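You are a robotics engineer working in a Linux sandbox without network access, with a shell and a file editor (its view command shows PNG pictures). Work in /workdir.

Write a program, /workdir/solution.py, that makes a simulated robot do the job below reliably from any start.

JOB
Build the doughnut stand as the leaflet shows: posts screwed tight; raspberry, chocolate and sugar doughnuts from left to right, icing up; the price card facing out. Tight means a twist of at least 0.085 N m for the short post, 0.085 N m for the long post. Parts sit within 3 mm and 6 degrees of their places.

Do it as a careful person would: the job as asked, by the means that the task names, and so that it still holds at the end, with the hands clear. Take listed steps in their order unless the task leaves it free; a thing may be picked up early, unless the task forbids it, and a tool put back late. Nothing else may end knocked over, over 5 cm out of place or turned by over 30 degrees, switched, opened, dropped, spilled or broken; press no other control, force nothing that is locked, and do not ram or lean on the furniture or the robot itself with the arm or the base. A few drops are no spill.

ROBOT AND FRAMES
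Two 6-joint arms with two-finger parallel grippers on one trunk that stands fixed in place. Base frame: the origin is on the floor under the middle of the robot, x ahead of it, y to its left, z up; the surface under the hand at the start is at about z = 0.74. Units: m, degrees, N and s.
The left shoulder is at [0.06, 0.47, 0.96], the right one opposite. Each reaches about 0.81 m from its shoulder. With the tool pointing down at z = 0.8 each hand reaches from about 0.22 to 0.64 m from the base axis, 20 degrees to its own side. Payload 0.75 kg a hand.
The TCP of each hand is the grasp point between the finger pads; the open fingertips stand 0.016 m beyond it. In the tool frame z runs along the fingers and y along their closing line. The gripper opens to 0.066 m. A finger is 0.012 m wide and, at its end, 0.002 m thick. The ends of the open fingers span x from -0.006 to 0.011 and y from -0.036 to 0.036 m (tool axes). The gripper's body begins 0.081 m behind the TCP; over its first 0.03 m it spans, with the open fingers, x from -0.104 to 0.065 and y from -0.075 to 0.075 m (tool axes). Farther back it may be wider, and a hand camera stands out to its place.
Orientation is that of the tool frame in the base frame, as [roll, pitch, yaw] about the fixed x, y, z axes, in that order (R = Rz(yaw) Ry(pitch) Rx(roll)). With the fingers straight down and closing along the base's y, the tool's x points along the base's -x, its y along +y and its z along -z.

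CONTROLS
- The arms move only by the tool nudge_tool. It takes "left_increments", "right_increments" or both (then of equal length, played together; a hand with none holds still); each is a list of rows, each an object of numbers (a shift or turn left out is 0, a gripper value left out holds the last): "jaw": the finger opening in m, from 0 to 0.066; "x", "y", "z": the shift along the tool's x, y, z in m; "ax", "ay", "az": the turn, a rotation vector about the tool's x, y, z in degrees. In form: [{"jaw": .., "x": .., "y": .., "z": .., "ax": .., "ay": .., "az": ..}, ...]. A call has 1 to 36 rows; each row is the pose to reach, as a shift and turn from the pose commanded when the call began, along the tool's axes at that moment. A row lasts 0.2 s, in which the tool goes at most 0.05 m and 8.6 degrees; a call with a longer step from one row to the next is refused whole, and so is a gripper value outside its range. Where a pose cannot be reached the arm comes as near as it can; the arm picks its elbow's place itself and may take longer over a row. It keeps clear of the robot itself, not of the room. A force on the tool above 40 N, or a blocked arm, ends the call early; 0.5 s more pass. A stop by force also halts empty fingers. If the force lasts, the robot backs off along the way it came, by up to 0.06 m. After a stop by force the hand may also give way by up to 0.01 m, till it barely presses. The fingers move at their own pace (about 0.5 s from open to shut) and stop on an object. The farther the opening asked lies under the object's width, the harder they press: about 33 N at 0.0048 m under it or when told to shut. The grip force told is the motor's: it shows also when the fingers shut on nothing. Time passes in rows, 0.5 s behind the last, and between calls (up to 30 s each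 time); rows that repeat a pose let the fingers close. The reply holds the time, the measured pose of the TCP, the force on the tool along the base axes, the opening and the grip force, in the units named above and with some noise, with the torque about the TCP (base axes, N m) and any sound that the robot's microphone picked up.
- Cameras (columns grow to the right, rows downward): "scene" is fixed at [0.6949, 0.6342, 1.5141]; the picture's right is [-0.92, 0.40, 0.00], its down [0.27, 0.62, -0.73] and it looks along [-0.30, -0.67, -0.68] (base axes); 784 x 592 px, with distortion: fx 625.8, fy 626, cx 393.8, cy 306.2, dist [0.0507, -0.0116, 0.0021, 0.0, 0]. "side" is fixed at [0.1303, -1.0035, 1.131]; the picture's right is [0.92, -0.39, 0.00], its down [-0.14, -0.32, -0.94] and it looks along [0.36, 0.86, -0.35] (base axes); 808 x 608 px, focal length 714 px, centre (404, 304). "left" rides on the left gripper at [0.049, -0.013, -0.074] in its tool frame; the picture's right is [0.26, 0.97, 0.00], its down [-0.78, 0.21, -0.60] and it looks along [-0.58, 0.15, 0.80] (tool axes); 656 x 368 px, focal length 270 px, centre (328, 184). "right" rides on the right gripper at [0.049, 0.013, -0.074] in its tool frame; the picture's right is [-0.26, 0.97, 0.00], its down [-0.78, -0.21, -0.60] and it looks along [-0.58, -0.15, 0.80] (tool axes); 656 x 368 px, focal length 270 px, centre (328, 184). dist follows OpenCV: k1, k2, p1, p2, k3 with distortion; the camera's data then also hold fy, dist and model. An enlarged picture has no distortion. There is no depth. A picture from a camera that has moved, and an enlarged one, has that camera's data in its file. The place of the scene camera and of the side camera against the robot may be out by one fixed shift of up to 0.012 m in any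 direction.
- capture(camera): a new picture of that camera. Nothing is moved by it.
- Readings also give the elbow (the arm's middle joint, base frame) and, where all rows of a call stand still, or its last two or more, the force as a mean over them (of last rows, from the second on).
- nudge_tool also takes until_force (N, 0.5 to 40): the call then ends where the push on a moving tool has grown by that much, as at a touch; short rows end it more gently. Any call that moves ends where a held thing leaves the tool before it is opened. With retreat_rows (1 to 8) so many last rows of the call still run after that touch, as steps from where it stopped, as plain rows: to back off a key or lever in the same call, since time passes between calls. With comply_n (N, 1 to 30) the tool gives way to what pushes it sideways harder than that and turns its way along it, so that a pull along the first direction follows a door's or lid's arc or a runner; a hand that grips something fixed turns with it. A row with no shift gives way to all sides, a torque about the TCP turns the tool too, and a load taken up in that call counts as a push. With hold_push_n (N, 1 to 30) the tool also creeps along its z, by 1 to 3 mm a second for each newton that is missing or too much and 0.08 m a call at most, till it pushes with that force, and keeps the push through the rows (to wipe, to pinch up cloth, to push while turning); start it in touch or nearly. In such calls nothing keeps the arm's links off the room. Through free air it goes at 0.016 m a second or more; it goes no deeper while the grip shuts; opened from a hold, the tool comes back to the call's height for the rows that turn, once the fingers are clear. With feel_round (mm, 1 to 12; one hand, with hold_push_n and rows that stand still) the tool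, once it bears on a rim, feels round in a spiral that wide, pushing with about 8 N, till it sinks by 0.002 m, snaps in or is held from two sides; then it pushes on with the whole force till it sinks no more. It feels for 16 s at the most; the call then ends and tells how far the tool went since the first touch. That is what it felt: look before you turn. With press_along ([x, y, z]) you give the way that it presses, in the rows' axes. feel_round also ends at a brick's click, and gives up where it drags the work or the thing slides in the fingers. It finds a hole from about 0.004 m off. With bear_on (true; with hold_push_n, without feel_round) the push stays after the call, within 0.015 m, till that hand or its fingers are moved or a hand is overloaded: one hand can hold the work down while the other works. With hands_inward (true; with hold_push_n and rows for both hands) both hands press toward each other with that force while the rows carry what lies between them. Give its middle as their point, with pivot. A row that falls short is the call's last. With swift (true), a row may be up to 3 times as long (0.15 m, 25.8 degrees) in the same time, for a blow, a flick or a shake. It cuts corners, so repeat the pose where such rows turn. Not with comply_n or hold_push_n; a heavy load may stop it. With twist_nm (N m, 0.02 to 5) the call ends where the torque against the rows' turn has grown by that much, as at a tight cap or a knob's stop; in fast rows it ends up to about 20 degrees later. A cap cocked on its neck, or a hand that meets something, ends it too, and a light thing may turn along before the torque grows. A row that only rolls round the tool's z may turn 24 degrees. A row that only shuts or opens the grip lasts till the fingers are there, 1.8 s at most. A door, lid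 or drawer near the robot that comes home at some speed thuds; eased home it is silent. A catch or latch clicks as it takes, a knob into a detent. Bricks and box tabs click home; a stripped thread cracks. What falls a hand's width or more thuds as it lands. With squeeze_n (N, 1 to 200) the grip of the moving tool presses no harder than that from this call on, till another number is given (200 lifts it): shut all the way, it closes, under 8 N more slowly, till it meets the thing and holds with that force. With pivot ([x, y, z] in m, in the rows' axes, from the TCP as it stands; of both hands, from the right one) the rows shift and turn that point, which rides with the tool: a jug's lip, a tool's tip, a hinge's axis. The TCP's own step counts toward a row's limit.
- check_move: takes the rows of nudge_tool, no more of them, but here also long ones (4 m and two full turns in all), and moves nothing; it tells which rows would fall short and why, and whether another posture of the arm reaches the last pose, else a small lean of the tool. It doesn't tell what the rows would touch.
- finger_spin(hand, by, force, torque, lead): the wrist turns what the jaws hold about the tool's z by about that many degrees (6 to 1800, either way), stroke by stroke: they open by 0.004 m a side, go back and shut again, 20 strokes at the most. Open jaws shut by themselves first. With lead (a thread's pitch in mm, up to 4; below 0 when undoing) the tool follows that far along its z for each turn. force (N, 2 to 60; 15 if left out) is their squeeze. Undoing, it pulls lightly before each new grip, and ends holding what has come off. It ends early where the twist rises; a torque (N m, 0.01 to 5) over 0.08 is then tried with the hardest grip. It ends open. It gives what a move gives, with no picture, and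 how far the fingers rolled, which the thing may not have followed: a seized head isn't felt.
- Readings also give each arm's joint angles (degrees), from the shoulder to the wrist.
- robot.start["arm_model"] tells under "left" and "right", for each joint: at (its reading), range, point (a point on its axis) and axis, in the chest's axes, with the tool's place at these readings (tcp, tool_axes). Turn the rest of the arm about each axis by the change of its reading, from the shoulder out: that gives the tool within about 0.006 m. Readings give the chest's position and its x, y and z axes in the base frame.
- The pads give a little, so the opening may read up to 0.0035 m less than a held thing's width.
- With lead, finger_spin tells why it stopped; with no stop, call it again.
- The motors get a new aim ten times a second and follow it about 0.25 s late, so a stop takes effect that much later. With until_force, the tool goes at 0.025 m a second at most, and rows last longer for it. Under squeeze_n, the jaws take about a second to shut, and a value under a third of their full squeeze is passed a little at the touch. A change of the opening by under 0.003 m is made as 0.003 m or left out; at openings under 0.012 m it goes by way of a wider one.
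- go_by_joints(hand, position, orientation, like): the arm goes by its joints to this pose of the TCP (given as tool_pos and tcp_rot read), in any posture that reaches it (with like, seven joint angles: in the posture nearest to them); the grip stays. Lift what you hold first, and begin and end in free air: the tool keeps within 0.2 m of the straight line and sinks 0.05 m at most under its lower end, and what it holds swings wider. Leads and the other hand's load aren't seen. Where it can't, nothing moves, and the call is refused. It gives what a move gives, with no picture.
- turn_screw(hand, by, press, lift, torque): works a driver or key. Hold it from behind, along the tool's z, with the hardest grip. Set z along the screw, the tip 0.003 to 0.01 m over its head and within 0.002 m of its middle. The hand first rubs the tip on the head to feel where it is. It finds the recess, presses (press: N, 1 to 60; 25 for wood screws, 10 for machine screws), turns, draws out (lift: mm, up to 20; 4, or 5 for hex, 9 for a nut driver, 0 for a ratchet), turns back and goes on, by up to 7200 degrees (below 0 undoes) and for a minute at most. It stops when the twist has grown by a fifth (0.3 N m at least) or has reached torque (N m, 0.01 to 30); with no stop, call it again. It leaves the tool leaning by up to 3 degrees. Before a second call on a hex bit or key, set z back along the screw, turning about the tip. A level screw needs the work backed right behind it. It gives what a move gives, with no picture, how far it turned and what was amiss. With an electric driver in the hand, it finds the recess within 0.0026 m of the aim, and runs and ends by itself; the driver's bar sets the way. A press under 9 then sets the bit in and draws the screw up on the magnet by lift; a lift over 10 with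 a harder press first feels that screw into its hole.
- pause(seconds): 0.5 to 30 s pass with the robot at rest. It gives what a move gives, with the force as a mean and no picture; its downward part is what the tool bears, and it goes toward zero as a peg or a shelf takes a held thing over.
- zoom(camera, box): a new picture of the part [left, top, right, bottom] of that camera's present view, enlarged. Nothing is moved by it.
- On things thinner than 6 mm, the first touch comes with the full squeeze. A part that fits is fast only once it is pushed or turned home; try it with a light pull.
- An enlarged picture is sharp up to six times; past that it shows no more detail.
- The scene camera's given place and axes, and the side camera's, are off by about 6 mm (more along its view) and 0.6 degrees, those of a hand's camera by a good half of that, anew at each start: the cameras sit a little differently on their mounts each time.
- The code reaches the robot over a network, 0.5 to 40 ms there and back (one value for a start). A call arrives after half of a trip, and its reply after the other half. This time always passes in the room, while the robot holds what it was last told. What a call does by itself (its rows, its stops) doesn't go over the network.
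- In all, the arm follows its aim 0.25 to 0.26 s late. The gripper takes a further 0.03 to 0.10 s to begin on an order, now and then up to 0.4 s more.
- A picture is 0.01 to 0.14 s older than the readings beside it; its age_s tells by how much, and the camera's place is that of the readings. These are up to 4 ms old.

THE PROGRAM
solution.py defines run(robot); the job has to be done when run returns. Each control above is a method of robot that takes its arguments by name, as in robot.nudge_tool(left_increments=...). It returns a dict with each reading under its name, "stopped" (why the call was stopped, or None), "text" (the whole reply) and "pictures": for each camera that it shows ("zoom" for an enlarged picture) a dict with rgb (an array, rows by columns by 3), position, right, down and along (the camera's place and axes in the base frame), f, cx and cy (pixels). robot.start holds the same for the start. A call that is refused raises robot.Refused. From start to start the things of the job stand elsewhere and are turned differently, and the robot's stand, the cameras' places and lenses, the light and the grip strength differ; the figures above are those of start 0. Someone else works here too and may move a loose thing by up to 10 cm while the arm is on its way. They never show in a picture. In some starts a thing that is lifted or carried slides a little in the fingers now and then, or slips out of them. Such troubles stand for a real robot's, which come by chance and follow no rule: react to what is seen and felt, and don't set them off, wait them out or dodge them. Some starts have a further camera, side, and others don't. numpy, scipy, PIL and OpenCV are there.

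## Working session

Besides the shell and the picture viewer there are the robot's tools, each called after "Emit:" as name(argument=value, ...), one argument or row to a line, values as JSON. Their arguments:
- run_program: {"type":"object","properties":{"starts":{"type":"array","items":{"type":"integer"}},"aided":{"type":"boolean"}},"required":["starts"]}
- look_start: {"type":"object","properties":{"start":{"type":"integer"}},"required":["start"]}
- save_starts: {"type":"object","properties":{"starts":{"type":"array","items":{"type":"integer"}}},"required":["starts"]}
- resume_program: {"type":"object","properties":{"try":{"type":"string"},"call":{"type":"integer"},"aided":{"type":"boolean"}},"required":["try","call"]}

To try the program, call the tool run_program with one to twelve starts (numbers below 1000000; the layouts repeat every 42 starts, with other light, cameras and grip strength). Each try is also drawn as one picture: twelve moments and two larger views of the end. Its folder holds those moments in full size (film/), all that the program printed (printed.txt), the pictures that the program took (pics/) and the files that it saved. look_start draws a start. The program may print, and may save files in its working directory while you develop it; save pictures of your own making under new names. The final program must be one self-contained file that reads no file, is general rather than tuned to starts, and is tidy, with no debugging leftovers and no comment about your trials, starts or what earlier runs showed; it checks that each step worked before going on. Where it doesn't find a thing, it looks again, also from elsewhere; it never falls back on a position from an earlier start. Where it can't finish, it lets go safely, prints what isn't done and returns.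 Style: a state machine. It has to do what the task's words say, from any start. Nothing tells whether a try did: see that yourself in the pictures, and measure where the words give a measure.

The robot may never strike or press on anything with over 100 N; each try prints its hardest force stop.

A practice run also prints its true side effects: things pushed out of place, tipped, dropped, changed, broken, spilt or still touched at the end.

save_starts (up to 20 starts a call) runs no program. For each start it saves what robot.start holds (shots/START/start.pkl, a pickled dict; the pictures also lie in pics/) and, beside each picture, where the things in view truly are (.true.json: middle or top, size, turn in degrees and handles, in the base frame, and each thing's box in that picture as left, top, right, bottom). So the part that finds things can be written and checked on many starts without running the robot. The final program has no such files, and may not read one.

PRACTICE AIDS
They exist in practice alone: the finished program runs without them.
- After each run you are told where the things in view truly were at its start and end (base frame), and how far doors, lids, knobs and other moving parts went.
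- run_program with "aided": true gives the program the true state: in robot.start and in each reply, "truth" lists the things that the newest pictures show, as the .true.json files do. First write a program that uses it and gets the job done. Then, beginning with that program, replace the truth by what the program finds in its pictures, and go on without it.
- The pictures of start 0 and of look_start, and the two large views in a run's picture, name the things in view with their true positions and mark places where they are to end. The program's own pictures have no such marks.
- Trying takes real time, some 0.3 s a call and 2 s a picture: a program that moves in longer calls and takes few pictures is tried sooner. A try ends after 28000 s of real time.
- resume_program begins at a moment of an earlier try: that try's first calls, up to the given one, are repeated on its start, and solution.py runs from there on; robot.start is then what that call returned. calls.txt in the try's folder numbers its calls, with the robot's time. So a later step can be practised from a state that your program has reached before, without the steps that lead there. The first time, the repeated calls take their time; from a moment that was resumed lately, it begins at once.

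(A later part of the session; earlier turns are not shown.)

```bash
cd /workdir && ls -la . src dev && cat src/10_head.py src/20_geom.py src/30_arm.py
```

```text
.:
total 48
drwxr-xr-x  9 agent agent 4096 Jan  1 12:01 .
drwxr-xr-x 22 root  root  4096 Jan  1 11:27 ..
drwxr-xr-x  2 agent agent 4096 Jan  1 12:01 dev
drwxr-xr-x  2 agent agent 4096 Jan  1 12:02 out
drwxr-xr-x  2 agent agent 4096 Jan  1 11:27 pics
drwxr-xr-x  8 agent agent 4096 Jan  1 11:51 runs
drwxr-xr-x 34 agent agent 4096 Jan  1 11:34 shots
-rw-r--r--  1 agent agent 5543 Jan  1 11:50 solution.py
drwxr-xr-x  2 agent agent 4096 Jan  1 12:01 src
drwxr-xr-x  3 agent agent 4096 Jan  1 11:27 start0

dev:
total 116260
drwxr-xr-x 2 agent agent      4096 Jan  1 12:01 .
drwxr-xr-x 9 agent agent      4096 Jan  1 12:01 ..
-rw-r--r-- 1 agent agent       929 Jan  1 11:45 an1.py
-rw-r--r-- 1 agent agent       972 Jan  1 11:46 an2.py
-rw-r--r-- 1 agent agent      1674 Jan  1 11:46 an3.py
-rw-r--r-- 1 agent agent      1637 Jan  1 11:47 an4.py
-rw-r--r-- 1 agent agent      1256 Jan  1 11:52 an5.py
-rw-r--r-- 1 agent agent       961 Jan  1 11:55 an6.py
-rw-r--r-- 1 agent agent      1773 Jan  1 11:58 an7.py
-rw-r--r-- 1 agent agent       591 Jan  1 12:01 common.py
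-rw-r--r-- 1 agent agent      1464 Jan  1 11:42 e1.py
-rw-r--r-- 1 agent agent      1958 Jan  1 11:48 e2.py
-rw-r--r-- 1 agent agent      1352 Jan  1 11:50 e3.py
-rw-r--r-- 1 agent agent      4191 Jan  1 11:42 kin.py
-rw-r--r-- 1 agent agent       590 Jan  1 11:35 mont.py
-rw-r--r-- 1 agent agent   2864848 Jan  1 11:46 ref0.pkl
-rw-r--r-- 1 agent agent 116017817 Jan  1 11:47 reg1.pkl
-rw-r--r-- 1 agent agent      1809 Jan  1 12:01 t1.py
-rw-r--r-- 1 agent agent       643 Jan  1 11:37 tile.py
-rw-r--r-- 1 agent agent     81512 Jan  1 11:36 truth.pkl
-rw-r--r-- 1 agent agent      4507 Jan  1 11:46 vis0.py

src:
total 52
drwxr-xr-x 2 agent agent  4096 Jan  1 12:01 .
drwxr-xr-x 9 agent agent  4096 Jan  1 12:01 ..
-rw-r--r-- 1 agent agent   957 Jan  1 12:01 10_head.py
-rw-r--r-- 1 agent agent  2297 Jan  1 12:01 20_geom.py
-rw-r--r-- 1 agent agent 12184 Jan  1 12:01 30_arm.py
-rw-r--r-- 1 agent agent  8909 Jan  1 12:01 40_view.py
-rw-r--r-- 1 agent agent  8671 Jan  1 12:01 50_stand.py
"""Builds the doughnut stand of the leaflet."""
import cv2
import numpy as np
from scipy import ndimage
from scipy.optimize import least_squares
from scipy.spatial.transform import Rotation

# ---------------------------------------------------------------- the parts (m)
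TABLE = 0.740
TRAY = TABLE + 0.006
SLAB = np.array([0.270, 0.130, 0.026])
MARBLE = TABLE + SLAB[2]
# Places on the stand: origin in the middle of the marble's top, -y towards the customer.
STUDS = np.array([[-0.085, 0.022, 0.0], [0.0, 0.022, 0.0], [0.085, 0.022, 0.0]])
STUD_HEIGHT = 0.019
SLOT = np.array([0.0, -0.048, 0.0])
BRASS = np.array([0.076, 0.014, 0.010])
DISC_RADIUS, DISC_HEIGHT = 0.029, 0.009
RING_RADIUS, RING_HEIGHT = 0.0272, 0.021
POST_RADIUS = 0.007
POST_LENGTHS = (0.085, 0.105, 0.085)
CARD = np.array([0.060, 0.003, 0.046])
UP = np.array([0.0, 0.0, 1.0])


class Setback(Exception):
    """A step did not work out; the state machine looks again and repeats it."""


# ---------------------------------------------------------------- geometry
def rot_y(degrees):
    c, s = np.cos(np.radians(degrees)), np.sin(np.radians(degrees))
    return np.array([[c, 0.0, s], [0.0, 1.0, 0.0], [-s, 0.0, c]])


def rot_z(degrees):
    c, s = np.cos(np.radians(degrees)), np.sin(np.radians(degrees))
    return np.array([[c, -s, 0.0], [s, c, 0.0], [0.0, 0.0, 1.0]])


def pose(position=(0.0, 0.0, 0.0), rotation=None):
    matrix = np.eye(4)
    matrix[:3, 3] = position
    if rotation is not None:
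        matrix[:3, :3] = rotation
    return matrix


def inverse(frame):
    return pose(-frame[:3, :3].T @ frame[:3, 3], frame[:3, :3].T)


def apply(frame, points):
    return np.asarray(points, float) @ frame[:3, :3].T + frame[:3, 3]


def shifted(frame, shift):
    return pose(frame[:3, 3] + shift, frame[:3, :3])


def from_twist(twist):
    """Pose from a shift (m) and a rotation vector (degrees)."""
    return pose(twist[:3], cv2.Rodrigues(np.radians(np.asarray(twist[3:6], float)))[0])


def to_twist(frame):
    return np.r_[frame[:3, 3], Rotation.from_matrix(frame[:3, :3]).as_rotvec(degrees=True)]


def heading(vector):
    return np.degrees(np.arctan2(vector[1], vector[0]))


def wrap(degrees):
    return (degrees + 180.0) % 360.0 - 180.0


def lean(axis):
    """Angle between an axis and the vertical."""
    return np.degrees(np.arccos(min(1.0, abs(axis[2]))))


def flat_distance(a, b):
    return np.linalg.norm(np.asarray(a)[..., :2] - np.asarray(b)[..., :2], axis=-1)


def tool_rotation(azimuth, tilt=0.0):
    """Fingers down, leaning by tilt towards azimuth, closing level and across it."""
    return rot_z(azimuth) @ rot_y(180.0 - tilt)


def lathe(profile, sides=48):
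    """Points of a round body from its (radius, height) profile."""
    turn = np.linspace(0.0, 2 * np.pi, sides, endpoint=False)
    return np.array([[r * np.cos(a), r * np.sin(a), z] for r, z in profile for a in turn])


def block(low, high, step=np.inf):
    """Points on the surface of a box, at most step apart."""
    axes = [np.linspace(a, b, max(2, int(np.ceil((b - a) / step)) + 1)) for a, b in zip(low, high)]
    points = np.stack(np.meshgrid(*axes, indexing="ij"), -1).reshape(-1, 3)
    return points[(np.isclose(points, low) | np.isclose(points, high)).any(1)]


# ---------------------------------------------------------------- the arms
SHOULDERS = {"left": np.array([0.06, 0.47, 0.96]), "right": np.array([0.06, -0.47, 0.96])}
UPPER_ARM = np.array([0.06, 0.0, 0.30])
FOREARM, HAND_LENGTH = 0.30, 0.1998
JOINT_LOW = np.array([-110.0, -60.0, 22.0, -100.0, 8.0, -168.0])
JOINT_HIGH = np.array([110.0, 66.0, 165.0, 100.0, 121.0, 168.0])
WIDE_OPEN = 0.066
FINGERTIP = np.array([0.0015, 0.0, 0.016])
# Cross sections of a finger: z, lowest x, highest x, inner and outer y beyond the half opening.
FINGER = np.array([[0.016, -0.004, 0.007, 0.0, 0.002], [-0.025, -0.019, 0.016, 0.0035, 0.020],
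                   [-0.045, -0.028, 0.028, 0.005, 0.026], [-0.068, -0.021, 0.020, 0.007, 0.026]])
HAND_BODY = np.vstack([block((-0.020, -0.075, -0.097), (0.020, 0.075, -0.074), 0.014),
                       block((0.038, -0.025, -0.092), (0.062, 0.025, -0.070), 0.014),
                       block((-0.116, -0.025, -0.135), (-0.060, 0.025, -0.095), 0.018),
                       block((-0.040, -0.030, -0.200), (0.040, 0.030, -0.100), 0.030)])


def finger_section(row, side, opening):
    z, x0, x1, y0, y1 = row
    return [[x, side * (opening / 2 + y), z] for x in (x0, (x0 + x1) / 2, x1) for y in (y0, y1)]


def hand_points(opening):
    """Points all over the hand, in the tool frame."""
    rows = [[np.interp(-z, -FINGER[:, 0], column) for column in FINGER.T]
            for z in np.linspace(FINGER[0, 0], FINGER[-1, 0], 13)]
    return np.vstack([HAND_BODY] + [finger_section(row, side, opening) for row in rows for side in (-1, 1)])


class Arm:
    """One arm, with a model of its joint errors and of its joints' friction.

    Poses are true poses in the base frame; joints are in the terms of the readings.
    """

    def __init__(self, robot, hand):
        self.robot, self.hand = robot, hand
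        self.side = 1.0 if hand == "right" else -1.0
        self.shoulder = SHOULDERS[hand]
        self.errors = np.zeros(15)          # joint offsets, gravity flex, camera mount
        self.lag_trim = np.zeros((6, 2))    # learnt part of the lag, by joint and direction
        self.command = None                 # joints last commanded; None when not known
        self.load = None                    # points of the held thing, in the tool frame
        self.table_tint = None
        self.take_reading(robot.start)
        self.jaw = self.opening
        self.nominal_mount = inverse(self.forward(self.q)) @ picture_pose(robot.start["pictures"][hand])

    # ---- model
    def chain(self, q):
        turned = rot_z(self.side * q[0])
        upper = turned @ rot_y(q[1])
        fore = upper @ rot_y(q[2])
        rolled = fore @ rot_z(self.side * q[3])
        tool = rolled @ rot_y(q[4]) @ rot_z(self.side * q[5])
        elbow = self.shoulder + upper @ UPPER_ARM
        wrist = elbow + fore[:, 2] * FOREARM
        points = np.array([self.shoulder, self.shoulder, elbow, wrist, wrist, wrist])
        axes = np.array([self.side * UP, turned[:, 1], turned[:, 1], self.side * fore[:, 2], rolled[:, 1],
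                         self.side * tool[:, 2]])
        return pose(wrist + tool[:, 2] * HAND_LENGTH, tool), points, axes

    def forward(self, q):
        return self.chain(q)[0]

    def backward(self, tool):
        wrist = tool[:3, 3] - tool[:3, 2] * HAND_LENGTH - self.shoulder
        span, upper = np.linalg.norm(wrist), np.linalg.norm(UPPER_ARM)
        if not 0.1 < span < upper + FOREARM:
            return None
        at_shoulder = np.degrees(np.arccos((upper ** 2 + span ** 2 - FOREARM ** 2) / (2 * upper * span)))
        at_wrist = np.degrees(np.arccos((FOREARM ** 2 + span ** 2 - upper ** 2) / (2 * FOREARM * span)))
        slope = heading((wrist[2], np.hypot(wrist[0], wrist[1])))
        lift = slope - at_shoulder - heading(UPPER_ARM[[2, 0]])
        rest = (rot_z(heading(wrist)) @ rot_y(slope + at_wrist)).T @ tool[:3, :3]
        return np.array([self.side * heading(wrist), lift, slope + at_wrist - lift, self.side * heading(rest[:, 2]),
                         np.degrees(np.arccos(np.clip(rest[2, 2], -1, 1))),
                         self.side * heading((-rest[2, 0], rest[2, 1]))])

    @staticmethod
    def weight_torques(q):
        """Rough torques of the arm's own weight about the shoulder, the elbow and the wrist (N m)."""
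        upper = np.linalg.norm(UPPER_ARM) * np.sin(np.radians(q[1] + heading(UPPER_ARM[[2, 0]])))
        fore = FOREARM * np.sin(np.radians(q[1] + q[2]))
        hand = 0.08 * np.sin(np.radians(q[1] + q[2] + q[4] * np.sign(np.cos(np.radians(q[3])))))
        return 7.85 * np.array([2.5 * upper + 1.5 * fore + hand, 1.5 * fore + hand, hand])

    def joint_errors(self, q, errors):
        total = errors[:6].copy()
        total[[1, 2, 4]] += errors[6:9] * self.weight_torques(q)
        return total

    def tool_at(self, q, errors=None):
        return self.forward(q + self.joint_errors(q, self.errors if errors is None else errors))

    def mount(self, errors=None):
        return self.nominal_mount @ from_twist((self.errors if errors is None else errors)[9:])

    def joints_for(self, tool):
        """The readings at which the tool truly has this pose, or None if it is out of reach."""
        q = self.backward(tool)
        if q is None:
            return None
        q = q - self.joint_errors(q - self.joint_errors(q, self.errors), self.errors)
        return q if np.all(q > JOINT_LOW) and np.all(q < JOINT_HIGH) else None

    @property
    def tool(self):
        return self.tool_at(self.q)

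    def take_reading(self, reply):
        """Fuses the rounded joint angles with the finer readings of the tool and the elbow."""
        q = np.delete(np.array(reply[self.hand + "_joint angles"], float), 2)
        turn = Rotation.from_euler("xyz", reply[self.hand + "_tcp_rot"], degrees=True).as_matrix()
        tool, points, axes = self.chain(q)
        at_tool = np.radians(np.cross(axes, tool[:3, 3] - points).T)
        at_elbow = np.radians(np.cross(axes, points[2] - points).T) * (np.arange(6) < 2)
        metre = 700.0
        slopes = np.vstack([np.eye(6), axes.T, metre * at_tool, metre * at_elbow])
        misses = np.r_[np.zeros(6), to_twist(pose(rotation=turn @ tool[:3, :3].T))[3:],
                       metre * (reply[self.hand + "_tool_pos"] - tool[:3, 3]),
                       metre * (reply[self.hand + "_elbow"] - points[2])]
        self.q = q + np.linalg.lstsq(slopes, misses, rcond=None)[0]
        self.opening = reply[self.hand + "_opening"]
        self.reply = reply

    # ---- motion
    def lag(self, q, way):
        """How far each joint ends from its command when it moves the given way (-1, 0 or 1)."""
        shoulder, elbow, wrist = self.weight_torques(q)
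        sag = np.array([0.0, 0.165 * shoulder, 0.15 * elbow, 0.0, 0.1 + 0.3 * wrist, 0.0])
        friction = np.array([0.30, 0.108 * abs(shoulder), 0.42, 0.18, 0.22, 0.40])
        trim = np.where(way == 0, self.lag_trim.mean(1), self.lag_trim[np.arange(6), (way > 0).astype(int)])
        return sag - way * friction + trim

    def sync(self):
        """Makes the commanded pose known again, without moving."""
        command = self.q - self.lag(self.q, np.zeros(6))
        command[2] = max(command[2], JOINT_LOW[2] - 6.0)
        tool = self.forward(command)
        self.take_reading(self.robot.go_by_joints(
            hand=self.hand, position=tool[:3, 3].tolist(), like=np.insert(command, 2, 0.0).tolist(),
            orientation=Rotation.from_matrix(tool[:3, :3]).as_euler("xyz", degrees=True).tolist()))
        self.command = command

    def nudge(self, twists, **options):
        rows = [dict(zip(("x", "y", "z", "ax", "ay", "az"), map(float, twist)), jaw=float(self.jaw))
                for twist in twists]
        self.take_reading(self.robot.nudge_tool(**{self.hand + "_increments": rows}, **options))

    def send(self, commands, **options):
        """Plays joint commands, a row each, with rows put in between where a step is too long."""
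        if self.command is None:
            self.sync()
        rows = [self.command]
        for command in commands:
            step = to_twist(inverse(self.forward(rows[-1])) @ self.forward(command))
            parts = int(max(np.linalg.norm(step[:3]) / 0.045, np.linalg.norm(step[3:]) / 8.0)) + 1
            rows += list(np.linspace(rows[-1], command, parts + 1)[1:])
        for first in range(1, len(rows), 36):
            origin = inverse(self.forward(self.command))
            batch = rows[first:first + 36]
            self.nudge([to_twist(origin @ self.forward(row)) for row in batch], **options)
            self.command = batch[-1]
            if self.reply["stopped"]:
                self.command = None
                raise Setback(f"the {self.hand} arm was stopped: {self.reply['stopped']}")

    def follow(self, path, learn=True, rest=0):
        """Leads the joints along a path, commanding each ahead by its friction."""
        if self.command is None:
            self.sync()
        way, anchor, commands = np.zeros(6), self.q.copy(), []
        for q in path:
            moving = np.abs(q - anchor) > (0.04, 0.07, 0.08, 0.1, 0.1, 0.3)
            way = np.where(moving, np.sign(q - anchor), way)
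            anchor = np.where(moving, q, anchor)
            commands.append(q - self.lag(q, way))
        self.send(commands + commands[-1:] * rest)
        miss = self.q - path[-1]
        if learn and np.abs(miss).max() < 2.0:
            for joint in np.flatnonzero(way):
                self.lag_trim[joint, int(way[joint] > 0)] += 0.4 * miss[joint]
            self.lag_trim = np.clip(self.lag_trim, -0.7, 0.7)

    def line_path(self, start, goal, speed):
        """Joints along a straight line of the tool, a row apart; None if a part is out of reach."""
        twist = to_twist(inverse(start) @ goal)
        rows = int(max(np.linalg.norm(twist[:3]) / (0.2 * speed), np.linalg.norm(twist[3:]) / 5.0)) + 1
        path = [self.joints_for(start @ from_twist(twist * (row + 1) / rows)) for row in range(rows)]
        return None if any(q is None for q in path) else path

    def line(self, goal, speed=0.05, **options):
        path = self.line_path(self.tool, goal, speed)
        if path is None:
            raise Setback(f"a pose is out of the {self.hand} arm's reach")
        self.follow(path, **options)

    def glide(self, corners, speed=0.2):
        """Runs through joint corners with a soft start and a soft stop."""
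        corners = np.array([self.q] + list(corners))
        tools = [self.forward(q) for q in corners]
        steps = [to_twist(inverse(a) @ b) for a, b in zip(tools, tools[1:])]
        rows = np.cumsum([0.0] + [max(np.linalg.norm(step[:3]) / (0.2 * speed), np.linalg.norm(step[3:]) / 7.5,
                                      np.abs(turn).max() / 7.5, 1e-3)
                                  for step, turn in zip(steps, np.diff(corners, axis=0))])
        count = int(np.ceil(rows[-1])) + 3
        paces = np.minimum(1.0, np.minimum(np.arange(1, count + 1), np.arange(count, 0, -1)) / 3.0)
        stations = np.cumsum(paces) / paces.sum() * rows[-1]
        self.follow([np.array([np.interp(s, rows, column) for column in corners.T]) for s in stations], rest=1)

    def settle(self, goal, point=FINGERTIP, level=0.0007, height=0.001, tries=8):
        """Corrects the pose until a point of the tool is within the tolerances of its place."""
        for _ in range(tries):
            miss = apply(self.tool, point) - apply(goal, point)
            if np.hypot(miss[0], miss[1]) <= level and abs(miss[2]) <= height:
                return True
            self.line(goal)
        return False

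    def grip(self, opening, squeeze=200, rows=3):
        """Sets the fingers while the arm stands still."""
        self.jaw = opening
        self.send([self.q - self.lag(self.q, np.zeros(6))] * rows, squeeze_n=squeeze)

    # ---- the hand's camera
    def look(self, box=None):
        if box is None:
            return View(self.robot.capture(camera=self.hand)["pictures"][self.hand], self)
        return View(self.robot.zoom(camera=self.hand, box=[int(edge) for edge in box])["pictures"]["zoom"], self)
```

```bash
cd /workdir && cat src/40_view.py src/50_stand.py dev/common.py dev/t1.py
```

```text
# ---------------------------------------------------------------- pictures
TABLE_TINT = np.array([-0.16, -0.08])   # log(red / green) and log(blue / green) of the table in white light


def picture_pose(picture):
    u, _, v = np.linalg.svd(np.array([picture["right"], picture["down"], picture["along"]], float).T)
    return pose(picture["position"], u @ v)


def ramp(values, zero, one):
    return np.clip((values - zero) / (one - zero), 0.0, 1.0)


class View:
    """A picture without distortion, with its camera's pose and a colour class for each pixel."""

    def __init__(self, picture, arm=None):
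        self.rgb = np.asarray(picture["rgb"])
        self.focal = picture["f"]
        self.centre = np.array([picture["cx"], picture["cy"]]) - 0.5
        self.read_pose = picture_pose(picture)
        self.arm = arm
        if arm:
            self.q, self.opening = arm.q.copy(), arm.opening
        self.smooth = cv2.GaussianBlur(self.rgb.astype(np.float32), (0, 0), 0.8)
        self.open = self.beside_fingers() if arm else np.ones(self.rgb.shape[:2], np.float32)
        self.classify()

    def pose_with(self, errors):
        creep = inverse(self.arm.forward(self.q)) @ self.read_pose
        return self.arm.tool_at(self.q, errors) @ creep @ from_twist(errors[9:])

    @property
    def pose(self):
        return self.pose_with(self.arm.errors) if self.arm else self.read_pose

    def project(self, points, camera=None):
        local = apply(inverse(self.pose if camera is None else camera), points)
        return local[..., :2] / np.maximum(local[..., 2:], 1e-3) * self.focal + self.centre

    def on_plane(self, pixels, height):
        """Where the rays through these pixels meet a level plane."""
        camera = self.pose
        flat = (np.asarray(pixels, float) - self.centre) / self.focal
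        rays = np.concatenate([flat, np.ones(flat.shape[:-1] + (1,))], -1) @ camera[:3, :3].T
        return camera[:3, 3] + rays * (height - camera[2, 3]) / np.minimum(rays[..., 2:], -1e-3)

    def sample(self, image, pixels):
        pixels = np.clip(pixels, -1e4, 1e4).astype(np.float32)
        return cv2.remap(image, pixels[..., 0], pixels[..., 1], cv2.INTER_LINEAR)

    def beside_fingers(self):
        mask = np.ones(self.rgb.shape[:2], np.uint8)
        for side in (-1, 1):
            for near, far in zip(FINGER, FINGER[1:]):
                corners = finger_section(near, side, self.opening) + finger_section(far, side, self.opening)
                pixels = self.project(corners, self.arm.mount())
                cv2.fillConvexPoly(mask, cv2.convexHull(np.clip(pixels, -2e4, 2e4).astype(np.int32)), 0)
        margin = int(self.focal * (0.015 if self.arm.errors.any() else 0.06))
        return cv2.erode(mask, np.ones((2 * margin + 1,) * 2, np.uint8)).astype(np.float32)

    def classify(self):
        """Rates every pixel, after taking out the colour cast that the table shows."""
        logs = np.log(self.smooth + 4.0)
        tint = np.stack([logs[..., 0] - logs[..., 1], logs[..., 2] - logs[..., 1]], -1)
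        greenish = ((tint.sum(-1) < -0.13) & (np.abs(tint[..., 0] - tint[..., 1] + 0.05) < 0.33) & (tint[..., 0] < 0.04)
                    & (self.smooth[..., 1] > 60) & (self.open > 0))
        known = self.arm.table_tint if self.arm else None
        if greenish.mean() > (0.25 if known is not None else 0.02):
            known = np.r_[np.median(tint[greenish], axis=0), np.median(self.smooth[..., 1][greenish])]
        elif known is None:
            known = np.r_[TABLE_TINT, 130.0]
        if self.arm:
            self.arm.table_tint = known
        self.red, self.blue = np.moveaxis((tint - known[:2] + TABLE_TINT).astype(np.float32), -1, 0)
        self.light = self.smooth[..., 1] / np.float32(known[2])
        green, warmth = -(self.red + self.blue) / 2, self.red - self.blue
        self.table = (ramp(green, 0.045, 0.075) * ramp(warmth, 0.14, 0.08) * ramp(warmth, -0.38, -0.30)
                      * ramp(self.light, 0.25, 0.35))
        self.tray = ramp(warmth, -0.33, -0.43) * ramp(self.light, 0.15, 0.25)
        self.white = ramp(np.abs(green), 0.07, 0.045) * ramp(np.abs(warmth), 0.2, 0.13) * ramp(self.light, 0.6, 0.8)
        self.warm = ramp(warmth, 0.10, 0.18) * ramp(self.red, -0.04, 0.01)
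        self.brass = ramp(self.blue, -0.65, -0.85) * ramp(self.red + 0.4 * self.blue, 0.05, -0.05)
        self.dark = ramp(self.light, 0.72, 0.55) * (1 - self.table) * (1 - self.tray) * ramp(warmth, 0.25, 0.15)


def outline(view, camera, shape, count):
    """Points on the outline of a convex shape, their pixels and the outward normals there."""
    pixels = view.project(shape, camera)
    hull = cv2.convexHull(pixels.astype(np.float32), returnPoints=False)[:, 0]
    after = np.roll(hull, -1)
    edges = pixels[after] - pixels[hull]
    lengths = np.linalg.norm(edges, axis=1) + 1e-9
    ends = np.cumsum(lengths)
    stations = (np.arange(count) + 0.5) / count * ends[-1]
    index = np.searchsorted(ends, stations)
    part = (1 - (ends[index] - stations) / lengths[index])[:, None]
    points = shape[hull[index]] * (1 - part) + shape[after[index]] * part
    normals = edges[index][:, ::-1] * (1, -1) / lengths[index, None]
    placed = view.project(points, camera)
    outward = np.sign(np.sum(normals * (placed - pixels[hull].mean(0)), axis=1))
    return points, placed, normals * outward[:, None]


def find_edges(view, pixels, normals, reach, inside, outside):
    """Seeks along each normal the step from inside to outside; gives its pixel and whether it is there."""
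    band = int(np.clip(view.focal / 45, 6, 14))
    steps = np.arange(-reach - band - 2, reach + band + 2.1, 0.5)
    lines = pixels[:, None] + steps[None, :, None] * normals[:, None]
    within = ndimage.uniform_filter1d(view.sample(inside, lines), band, axis=1)
    without = ndimage.uniform_filter1d(view.sample(outside, lines), band, axis=1)
    shift = band // 2 + 2
    score = np.roll(within, shift, axis=1) * np.roll(without, -shift, axis=1)
    slope = np.linalg.norm(np.gradient(view.sample(view.smooth, lines), axis=1), axis=2)
    slope *= view.sample(view.open, lines) > 0.99
    rating = ramp(score, 0.3, 0.7) * slope * (np.abs(steps) <= reach) * (1 - 0.3 * np.abs(steps) / reach)
    best = np.clip(rating.argmax(1), 1, len(steps) - 2)
    each = np.arange(len(pixels))
    before, peak, after = (slope[each, best + k] for k in (-1, 0, 1))
    fine = np.clip(0.5 * (before - after) / np.minimum(before - 2 * peak + after, -1e-3), -1, 1)
    return pixels + (steps[best] + 0.5 * fine)[:, None] * normals, rating[each, best] > 1.0


def fit_shape(views, shape, guess, spread, rate, reaches, frame=None, count=120, keep=None):
    """Fits a convex shape's pose to its outlines in the views.

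    spread: how far the pose may leave the guess, along and about its own axes (m, degrees).
    rate: gives a view's ratings of the inside and the outside. reaches: search widths (m), wide to narrow.
    frame: gives a view's camera pose in the frame of the fit; the base frame if left out.
    Returns the pose and the share of the outline in view that agrees with it.
    """
    spread, state, support = np.asarray(spread, float), np.zeros(6), 0.0
    cameras = [view.pose if frame is None else frame(view) for view in views]
    ratings = [rate(view) for view in views]
    for reach in reaches:
        placed, found, in_view = guess @ from_twist(state * spread), [], 0
        for view, camera, (inside, outside) in zip(views, cameras, ratings):
            points, pixels, normals = outline(view, inverse(placed) @ camera, shape, count)
            pixel_size = np.linalg.norm(apply(placed, points.mean(0)) - camera[:3, 3]) / view.focal
            hits, good = find_edges(view, pixels, normals, np.clip(reach / pixel_size, 2, 150), inside, outside)
            wanted = view.sample(view.open, pixels[None])[0] > 0.99
            if keep is not None:
                wanted &= keep(points)
            good &= wanted
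            in_view += wanted.sum()
            found.append((view, camera, points[good], hits[good], normals[good] * pixel_size))
        if sum(len(entry[2]) for entry in found) < 10:
            return guess, 0.0
        noise = max(reach / 6, 0.0003)

        def misses(x):
            moved = guess @ from_twist(x * spread)
            return np.concatenate([np.sum((view.project(apply(moved, points), camera) - hits) * scale, axis=1)
                                   for view, camera, points, hits, scale in found])

        def residuals(x):
            scaled = misses(x) / noise
            return np.r_[np.sign(scaled) * np.sqrt(np.log1p(scaled ** 2)), x]

        state = least_squares(residuals, state, method="lm", diff_step=None, max_nfev=120).x
        support = np.sum(np.abs(misses(state)) < max(reach / 2, 0.0008)) / max(in_view, count / 3)
    return guess @ from_twist(state * spread), support


# ---------------------------------------------------------------- the marble base, and calibration on it
CELL = 0.004
MAP_X, MAP_Y = np.arange(0.12, 0.96, CELL), np.arange(-0.80, 0.80, CELL)
MAP = np.stack(np.meshgrid(MAP_X, MAP_Y, indexing="ij"), -1)
EDGE_ROUNDING = 0.0006
SLAB_SHAPE = block(np.r_[-SLAB[:2] / 2, -SLAB[2]] + EDGE_ROUNDING, np.r_[SLAB[:2] / 2, 0.0] - EDGE_ROUNDING)
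VEIN_CELL = 0.0005
VEIN_GRID = np.stack(np.meshgrid(np.arange(-0.145, 0.145, VEIN_CELL), np.arange(-0.075, 0.075, VEIN_CELL), [0.0],
                                 indexing="ij"), -1)[:, :, 0]


def from_above(view, image, height):
    """A rating of a view, laid out on the map of the table as if it lay at this height."""
    points = np.concatenate([MAP, np.full(MAP.shape[:2] + (1,), height)], -1)
    return view.sample(image * view.open, view.project(points))


def box_kernel(size, yaw, half=0.17, offset=(0.0, 0.0)):
    axis = np.arange(-round(half / CELL), round(half / CELL) + 1) * CELL
    local = np.stack(np.meshgrid(axis, axis, indexing="ij"), -1) @ rot_z(yaw)[:2, :2] - offset
    return np.all(np.abs(local) <= np.asarray(size)[:2] / 2, axis=-1).astype(np.float32)


def correlate(layer, kernel):
    return cv2.filter2D(layer.astype(np.float32), -1, kernel / kernel.sum(), borderType=cv2.BORDER_CONSTANT)


def peak_of(score):
    index = np.unravel_index(score.argmax(), score.shape)
    return MAP[index], score[index]


def spot_slab(view):
    """Rough pose of the white slab with its brass slot, and a score of the match."""
    white = from_above(view, np.maximum(view.white, view.brass), MARBLE)
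    ground = from_above(view, np.maximum(view.table, view.tray), MARBLE)
    brass = from_above(view, view.brass, MARBLE + BRASS[2])
    best = (None, 0.0)
    for yaw in range(0, 180, 5):
        face = box_kernel(SLAB[:2], yaw)
        border = box_kernel(SLAB[:2] + 0.06, yaw) - box_kernel(SLAB[:2] + 0.02, yaw)
        shape = correlate(white - 2 * ground, face) + 0.5 * correlate(ground - white, border)
        for turn in (yaw, yaw - 180):
            slot = correlate(brass, box_kernel(BRASS[:2] + 0.012, turn, 0.08, SLOT[:2]))
            place, score = peak_of(shape * ramp(slot, 0.03, 0.2) + 0.3 * slot)
            if score > best[1]:
                best = (pose(np.r_[place, MARBLE], rot_z(turn)), score)
    return best


def rate_slab(view):
    return view.white, np.maximum(view.table, view.tray)


def vein_image(view, camera):
    """The marble's top as seen from above: its veins, and where it is in plain sight."""
    pixels = view.project(VEIN_GRID, camera)
    grey = np.log(view.sample(view.rgb.mean(2, dtype=np.float32), pixels) + 20.0)
    clear = (view.sample(view.white * view.open, pixels) > 0.5).astype(np.uint8)
    clear = cv2.morphologyEx(clear, cv2.MORPH_CLOSE, np.ones((5, 5), np.uint8)) > 0
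    clear &= np.all(np.abs(VEIN_GRID[..., :2]) < SLAB[:2] / 2 - 0.003, axis=-1)
    for stud in STUDS:
        slant = (stud - camera[:3, 3])[:2] * STUD_HEIGHT / max(camera[2, 3] - STUD_HEIGHT, 0.02)
        clear &= flat_distance(VEIN_GRID, stud[:2] + slant / 2) > np.linalg.norm(slant) / 2 + 0.005
    weight = clear.astype(np.float32)
    level = cv2.GaussianBlur(grey * weight, (0, 0), 8) / (cv2.GaussianBlur(weight, (0, 0), 8) + 1e-4)
    return (cv2.GaussianBlur(grey, (0, 0), 1) - level) * weight, weight


def match_veins(view, camera, veins, reach):
    """Points of the marble and their pixels, by matching patches of its veins."""
    image, weight = (np.pad(layer, reach) for layer in vein_image(view, camera))
    half, points, seen = 16, [], []
    for i in range(half + 20, veins.shape[0] - half - 20, half):
        for j in range(half + 20, veins.shape[1] - half - 20, half):
            patch = veins[i - half:i + half + 1, j - half:j + half + 1]
            window = np.s_[i - half:i + half + 1 + 2 * reach, j - half:j + half + 1 + 2 * reach]
            if np.isnan(patch).any() or patch.std() < 0.02 or weight[window].sum() < 0.95 * patch.size:
                continue
            match = cv2.matchTemplate(image[window], patch, cv2.TM_CCOEFF_NORMED)
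            a, b = np.unravel_index(match.argmax(), match.shape)
            if match[a, b] < 0.75 or not (0 < a < 2 * reach and 0 < b < 2 * reach):
                continue
            near = match[a - 1:a + 2, b - 1:b + 2]
            mixed = (near[2, 2] + near[0, 0] - near[0, 2] - near[2, 0]) / 4
            curve = [[near[0, 1] - 2 * near[1, 1] + near[2, 1], mixed], [mixed, near[1, 0] - 2 * near[1, 1] + near[1, 2]]]
            if np.linalg.eigvalsh(curve)[1] > -0.004:
                continue
            fine = np.linalg.solve(curve, [(near[0, 1] - near[2, 1]) / 2, (near[1, 0] - near[1, 2]) / 2])
            points.append(VEIN_GRID[i, j])
            seen.append(VEIN_GRID[i, j] + np.r_[np.array([a, b]) - reach + np.clip(fine, -1, 1), 0.0] * VEIN_CELL)
    return np.array(points), view.project(np.reshape(seen, (-1, 3)), camera)


def fit_veins(view, guess, veins, spread, reaches=(16, 4)):
    """The slab's pose that makes its veins fit the view, and the number of patches that agree."""
    spread, state, camera, agreeing = np.asarray(spread, float), np.zeros(6), view.pose, 0
    for reach in reaches:
        points, pixels = match_veins(view, inverse(guess @ from_twist(state * spread)) @ camera, veins, reach)
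        if len(points) < 6:
            return guess, 0

        def residuals(x, noise):
            placed = apply(guess @ from_twist(x * spread), points)
            scaled = (view.project(placed, camera) - pixels).ravel() / noise
            return np.r_[np.sign(scaled) * np.sqrt(np.log1p(scaled ** 2)), x]

        fine = 0.3 * view.focal / 270
        for noise in (0.5 * reach * fine, fine):
            fit = least_squares(residuals, state, args=(noise,), method="lm", max_nfev=150)
            state = fit.x
        agreeing = int(np.sum(np.abs(fit.fun[:-6]).reshape(-1, 2).max(1) < 1.5))
    return guess @ from_twist(state * spread), agreeing


def fingertip_edges(views):
    """Points along the two fingertips, and the pixels and normals of their edges in the views."""
    sample = views[0]
    brightest = np.max([view.smooth.mean(2) for view in views], axis=0)
    mount = sample.arm.mount()
    points, hits, normals = [], [], []
    for side in (-1, 1):
        tips = np.array([[x, side * WIDE_OPEN / 2, FINGERTIP[2]] for x in np.linspace(-0.001, 0.004, 5)])
        pixels = sample.project(tips, mount)
        along = (pixels[-1] - pixels[0]) / np.linalg.norm(pixels[-1] - pixels[0])
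        normal = np.array([along[1], -along[0]]) * side
        steps = np.arange(-30, 30.1, 0.5)
        profile = sample.sample(brightest, pixels[:, None] + steps[None, :, None] * normal).mean(0)
        rise = np.gradient(profile)
        top = int(np.clip(rise.argmax(), 3, len(steps) - 4))
        edge = np.average(steps[top - 3:top + 4], weights=np.maximum(rise[top - 3:top + 4], 1e-6))
        points.append(tips[2])
        hits.append(pixels[2] + edge * normal)
        normals.append(normal)
    return np.array(points), np.array(hits), np.array(normals)


ERROR_SPREAD = np.array([1.5, 1.5, 1.5, 2.5, 2.5, 2.5, 0.1, 0.15, 0.3, 0.004, 0.004, 0.006, 0.4, 0.4, 0.4])
SIGHTING_NOISE = np.array([0.00025, 0.00025, 0.0005, 0.12, 0.12, 0.06])


def calibrate(arms, sightings, stands, tips):
    """Fits the arms' errors and the slab's poses to the sightings (view, camera on the slab, pose number)."""
    def unpack(x):
        errors = {arm: x[15 * k:15 * k + 15] * ERROR_SPREAD for k, arm in enumerate(arms)}
        moves = x[15 * len(arms):].reshape(-1, 3) * (0.05, 0.05, 10.0)
        return errors, [stand @ pose((dx, dy, 0.0), rot_z(turn)) for stand, (dx, dy, turn) in zip(stands, moves)]

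    def residuals(x):
        errors, slabs = unpack(x)
        parts = [x]
        for view, camera, number in sightings:
            miss = to_twist(inverse(slabs[number]) @ view.pose_with(errors[view.arm]) @ inverse(camera))
            scaled = miss / SIGHTING_NOISE
            parts.append(scaled / (1 + scaled @ scaled / 40) ** 0.25)
        for view, (points, hits, normals) in tips:
            placed = view.project(points, view.arm.mount(errors[view.arm]))
            parts.append(np.sum((placed - hits) * normals, axis=1) / 0.7)
        return np.concatenate(parts)

    start = np.r_[np.concatenate([arm.errors / ERROR_SPREAD for arm in arms]), np.zeros(3 * len(stands))]
    fit = least_squares(residuals, start, method="lm", max_nfev=40 * len(start))
    errors, slabs = unpack(fit.x)
    for arm in arms:
        arm.errors = errors[arm]
    return slabs, np.sqrt(np.mean(fit.fun[len(start):] ** 2))


import glob,pickle,sys,json,os
import numpy as np
np.set_printoptions(precision=2,suppress=True,linewidth=200)
def source(parts=None):
    return ''.join(open(f).read() for f in sorted(glob.glob('/workdir/src/*.py')) if parts is None or int(os.path.basename(f)[:2])<=parts)
def lib(g,parts=None):
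    src=source(parts);open('/tmp/sol_lib.py','w').write(src);exec(compile(src,'/tmp/sol_lib.py','exec'),g)
class Stub:
    class Refused(Exception):pass
    def __init__(s,n):s.start=pickle.load(open(f'/workdir/shots/{n}/start.pkl','rb'))
TRUTH=pickle.load(open('/workdir/dev/truth.pkl','rb'))
from common import *
lib(globals(),50)
import time
for run,n in(('005_start0',0),('005_start5',5)):
    log=pickle.load(open(f'/workdir/runs/{run}/log.pkl','rb'));rb=Stub(n);arms={h:Arm(rb,h) for h in('left','right')}
    views=[]
    for l in log:
        if l['tag']=='cal':
            a=arms[l['h']];a.q=l['q'];views.append(View(l['pic'],a))
    views=views[1:9]+views[17:25]
    t=time.time();B,sc=spot_slab(views[0]);print(B[:3,3],heading(B[:3,0]),sc,time.time()-t)
    cams=[];t=time.time()
    for v in views:
        P,sup=fit_shape([v],SLAB_SHAPE,B,[.03,.03,.02,5,5,8],rate_slab,(.03,.015,.006,.003,.002),count=200);cams.append(inverse(P)@v.pose);print(round(sup,2),end=' ')
    print(time.time()-t)
    for it in range(2):
        ims=[vein_image(v,c) for v,c in zip(views,cams)];W=sum(w for i,w in ims);veins=np.where(W>0,sum(i for i,w in ims)/np.maximum(W,1),np.nan).astype(np.float32)
        new=[]
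        for v,c in zip(views,cams):
            P,k=fit_veins(v,v.pose@inverse(c),veins,[.01,.01,.01,3,3,3],(6,3));new.append(inverse(P)@v.pose)
            if it==0:print(k,to_twist(c@inverse(new[-1]))*[1e3,1e3,1e3,1,1,1])
        cams=new
    print(time.time()-t)
    tips=[(vs[0],fingertip_edges(vs)) for vs in(views[:8],views[8:])]
    for tp in([],tips):
        for a in arms.values():a.errors[:]=0
        S,r=calibrate(list(arms.values()),[(v,c,0) for v,c in zip(views,cams)],[B],tp);print('rms',r,S[0][:3,3]*1000,heading(S[0][:3,0]),time.time()-t)
        for a in arms.values():print(a.errors[:9],to_twist(a.mount()@inverse(a.nominal_mount))[3:],(a.mount()-a.nominal_mount)[:3,3]*1000)
        for v,(p,h,nn) in tips:print('tips',np.sum((v.project(p,v.arm.mount())-h)*nn,axis=1))
    cv2.imwrite(f'/workdir/out/veins{n}.png',np.clip(np.nan_to_num(veins.T[::-1],nan=-1)*400+128,0,255))
```

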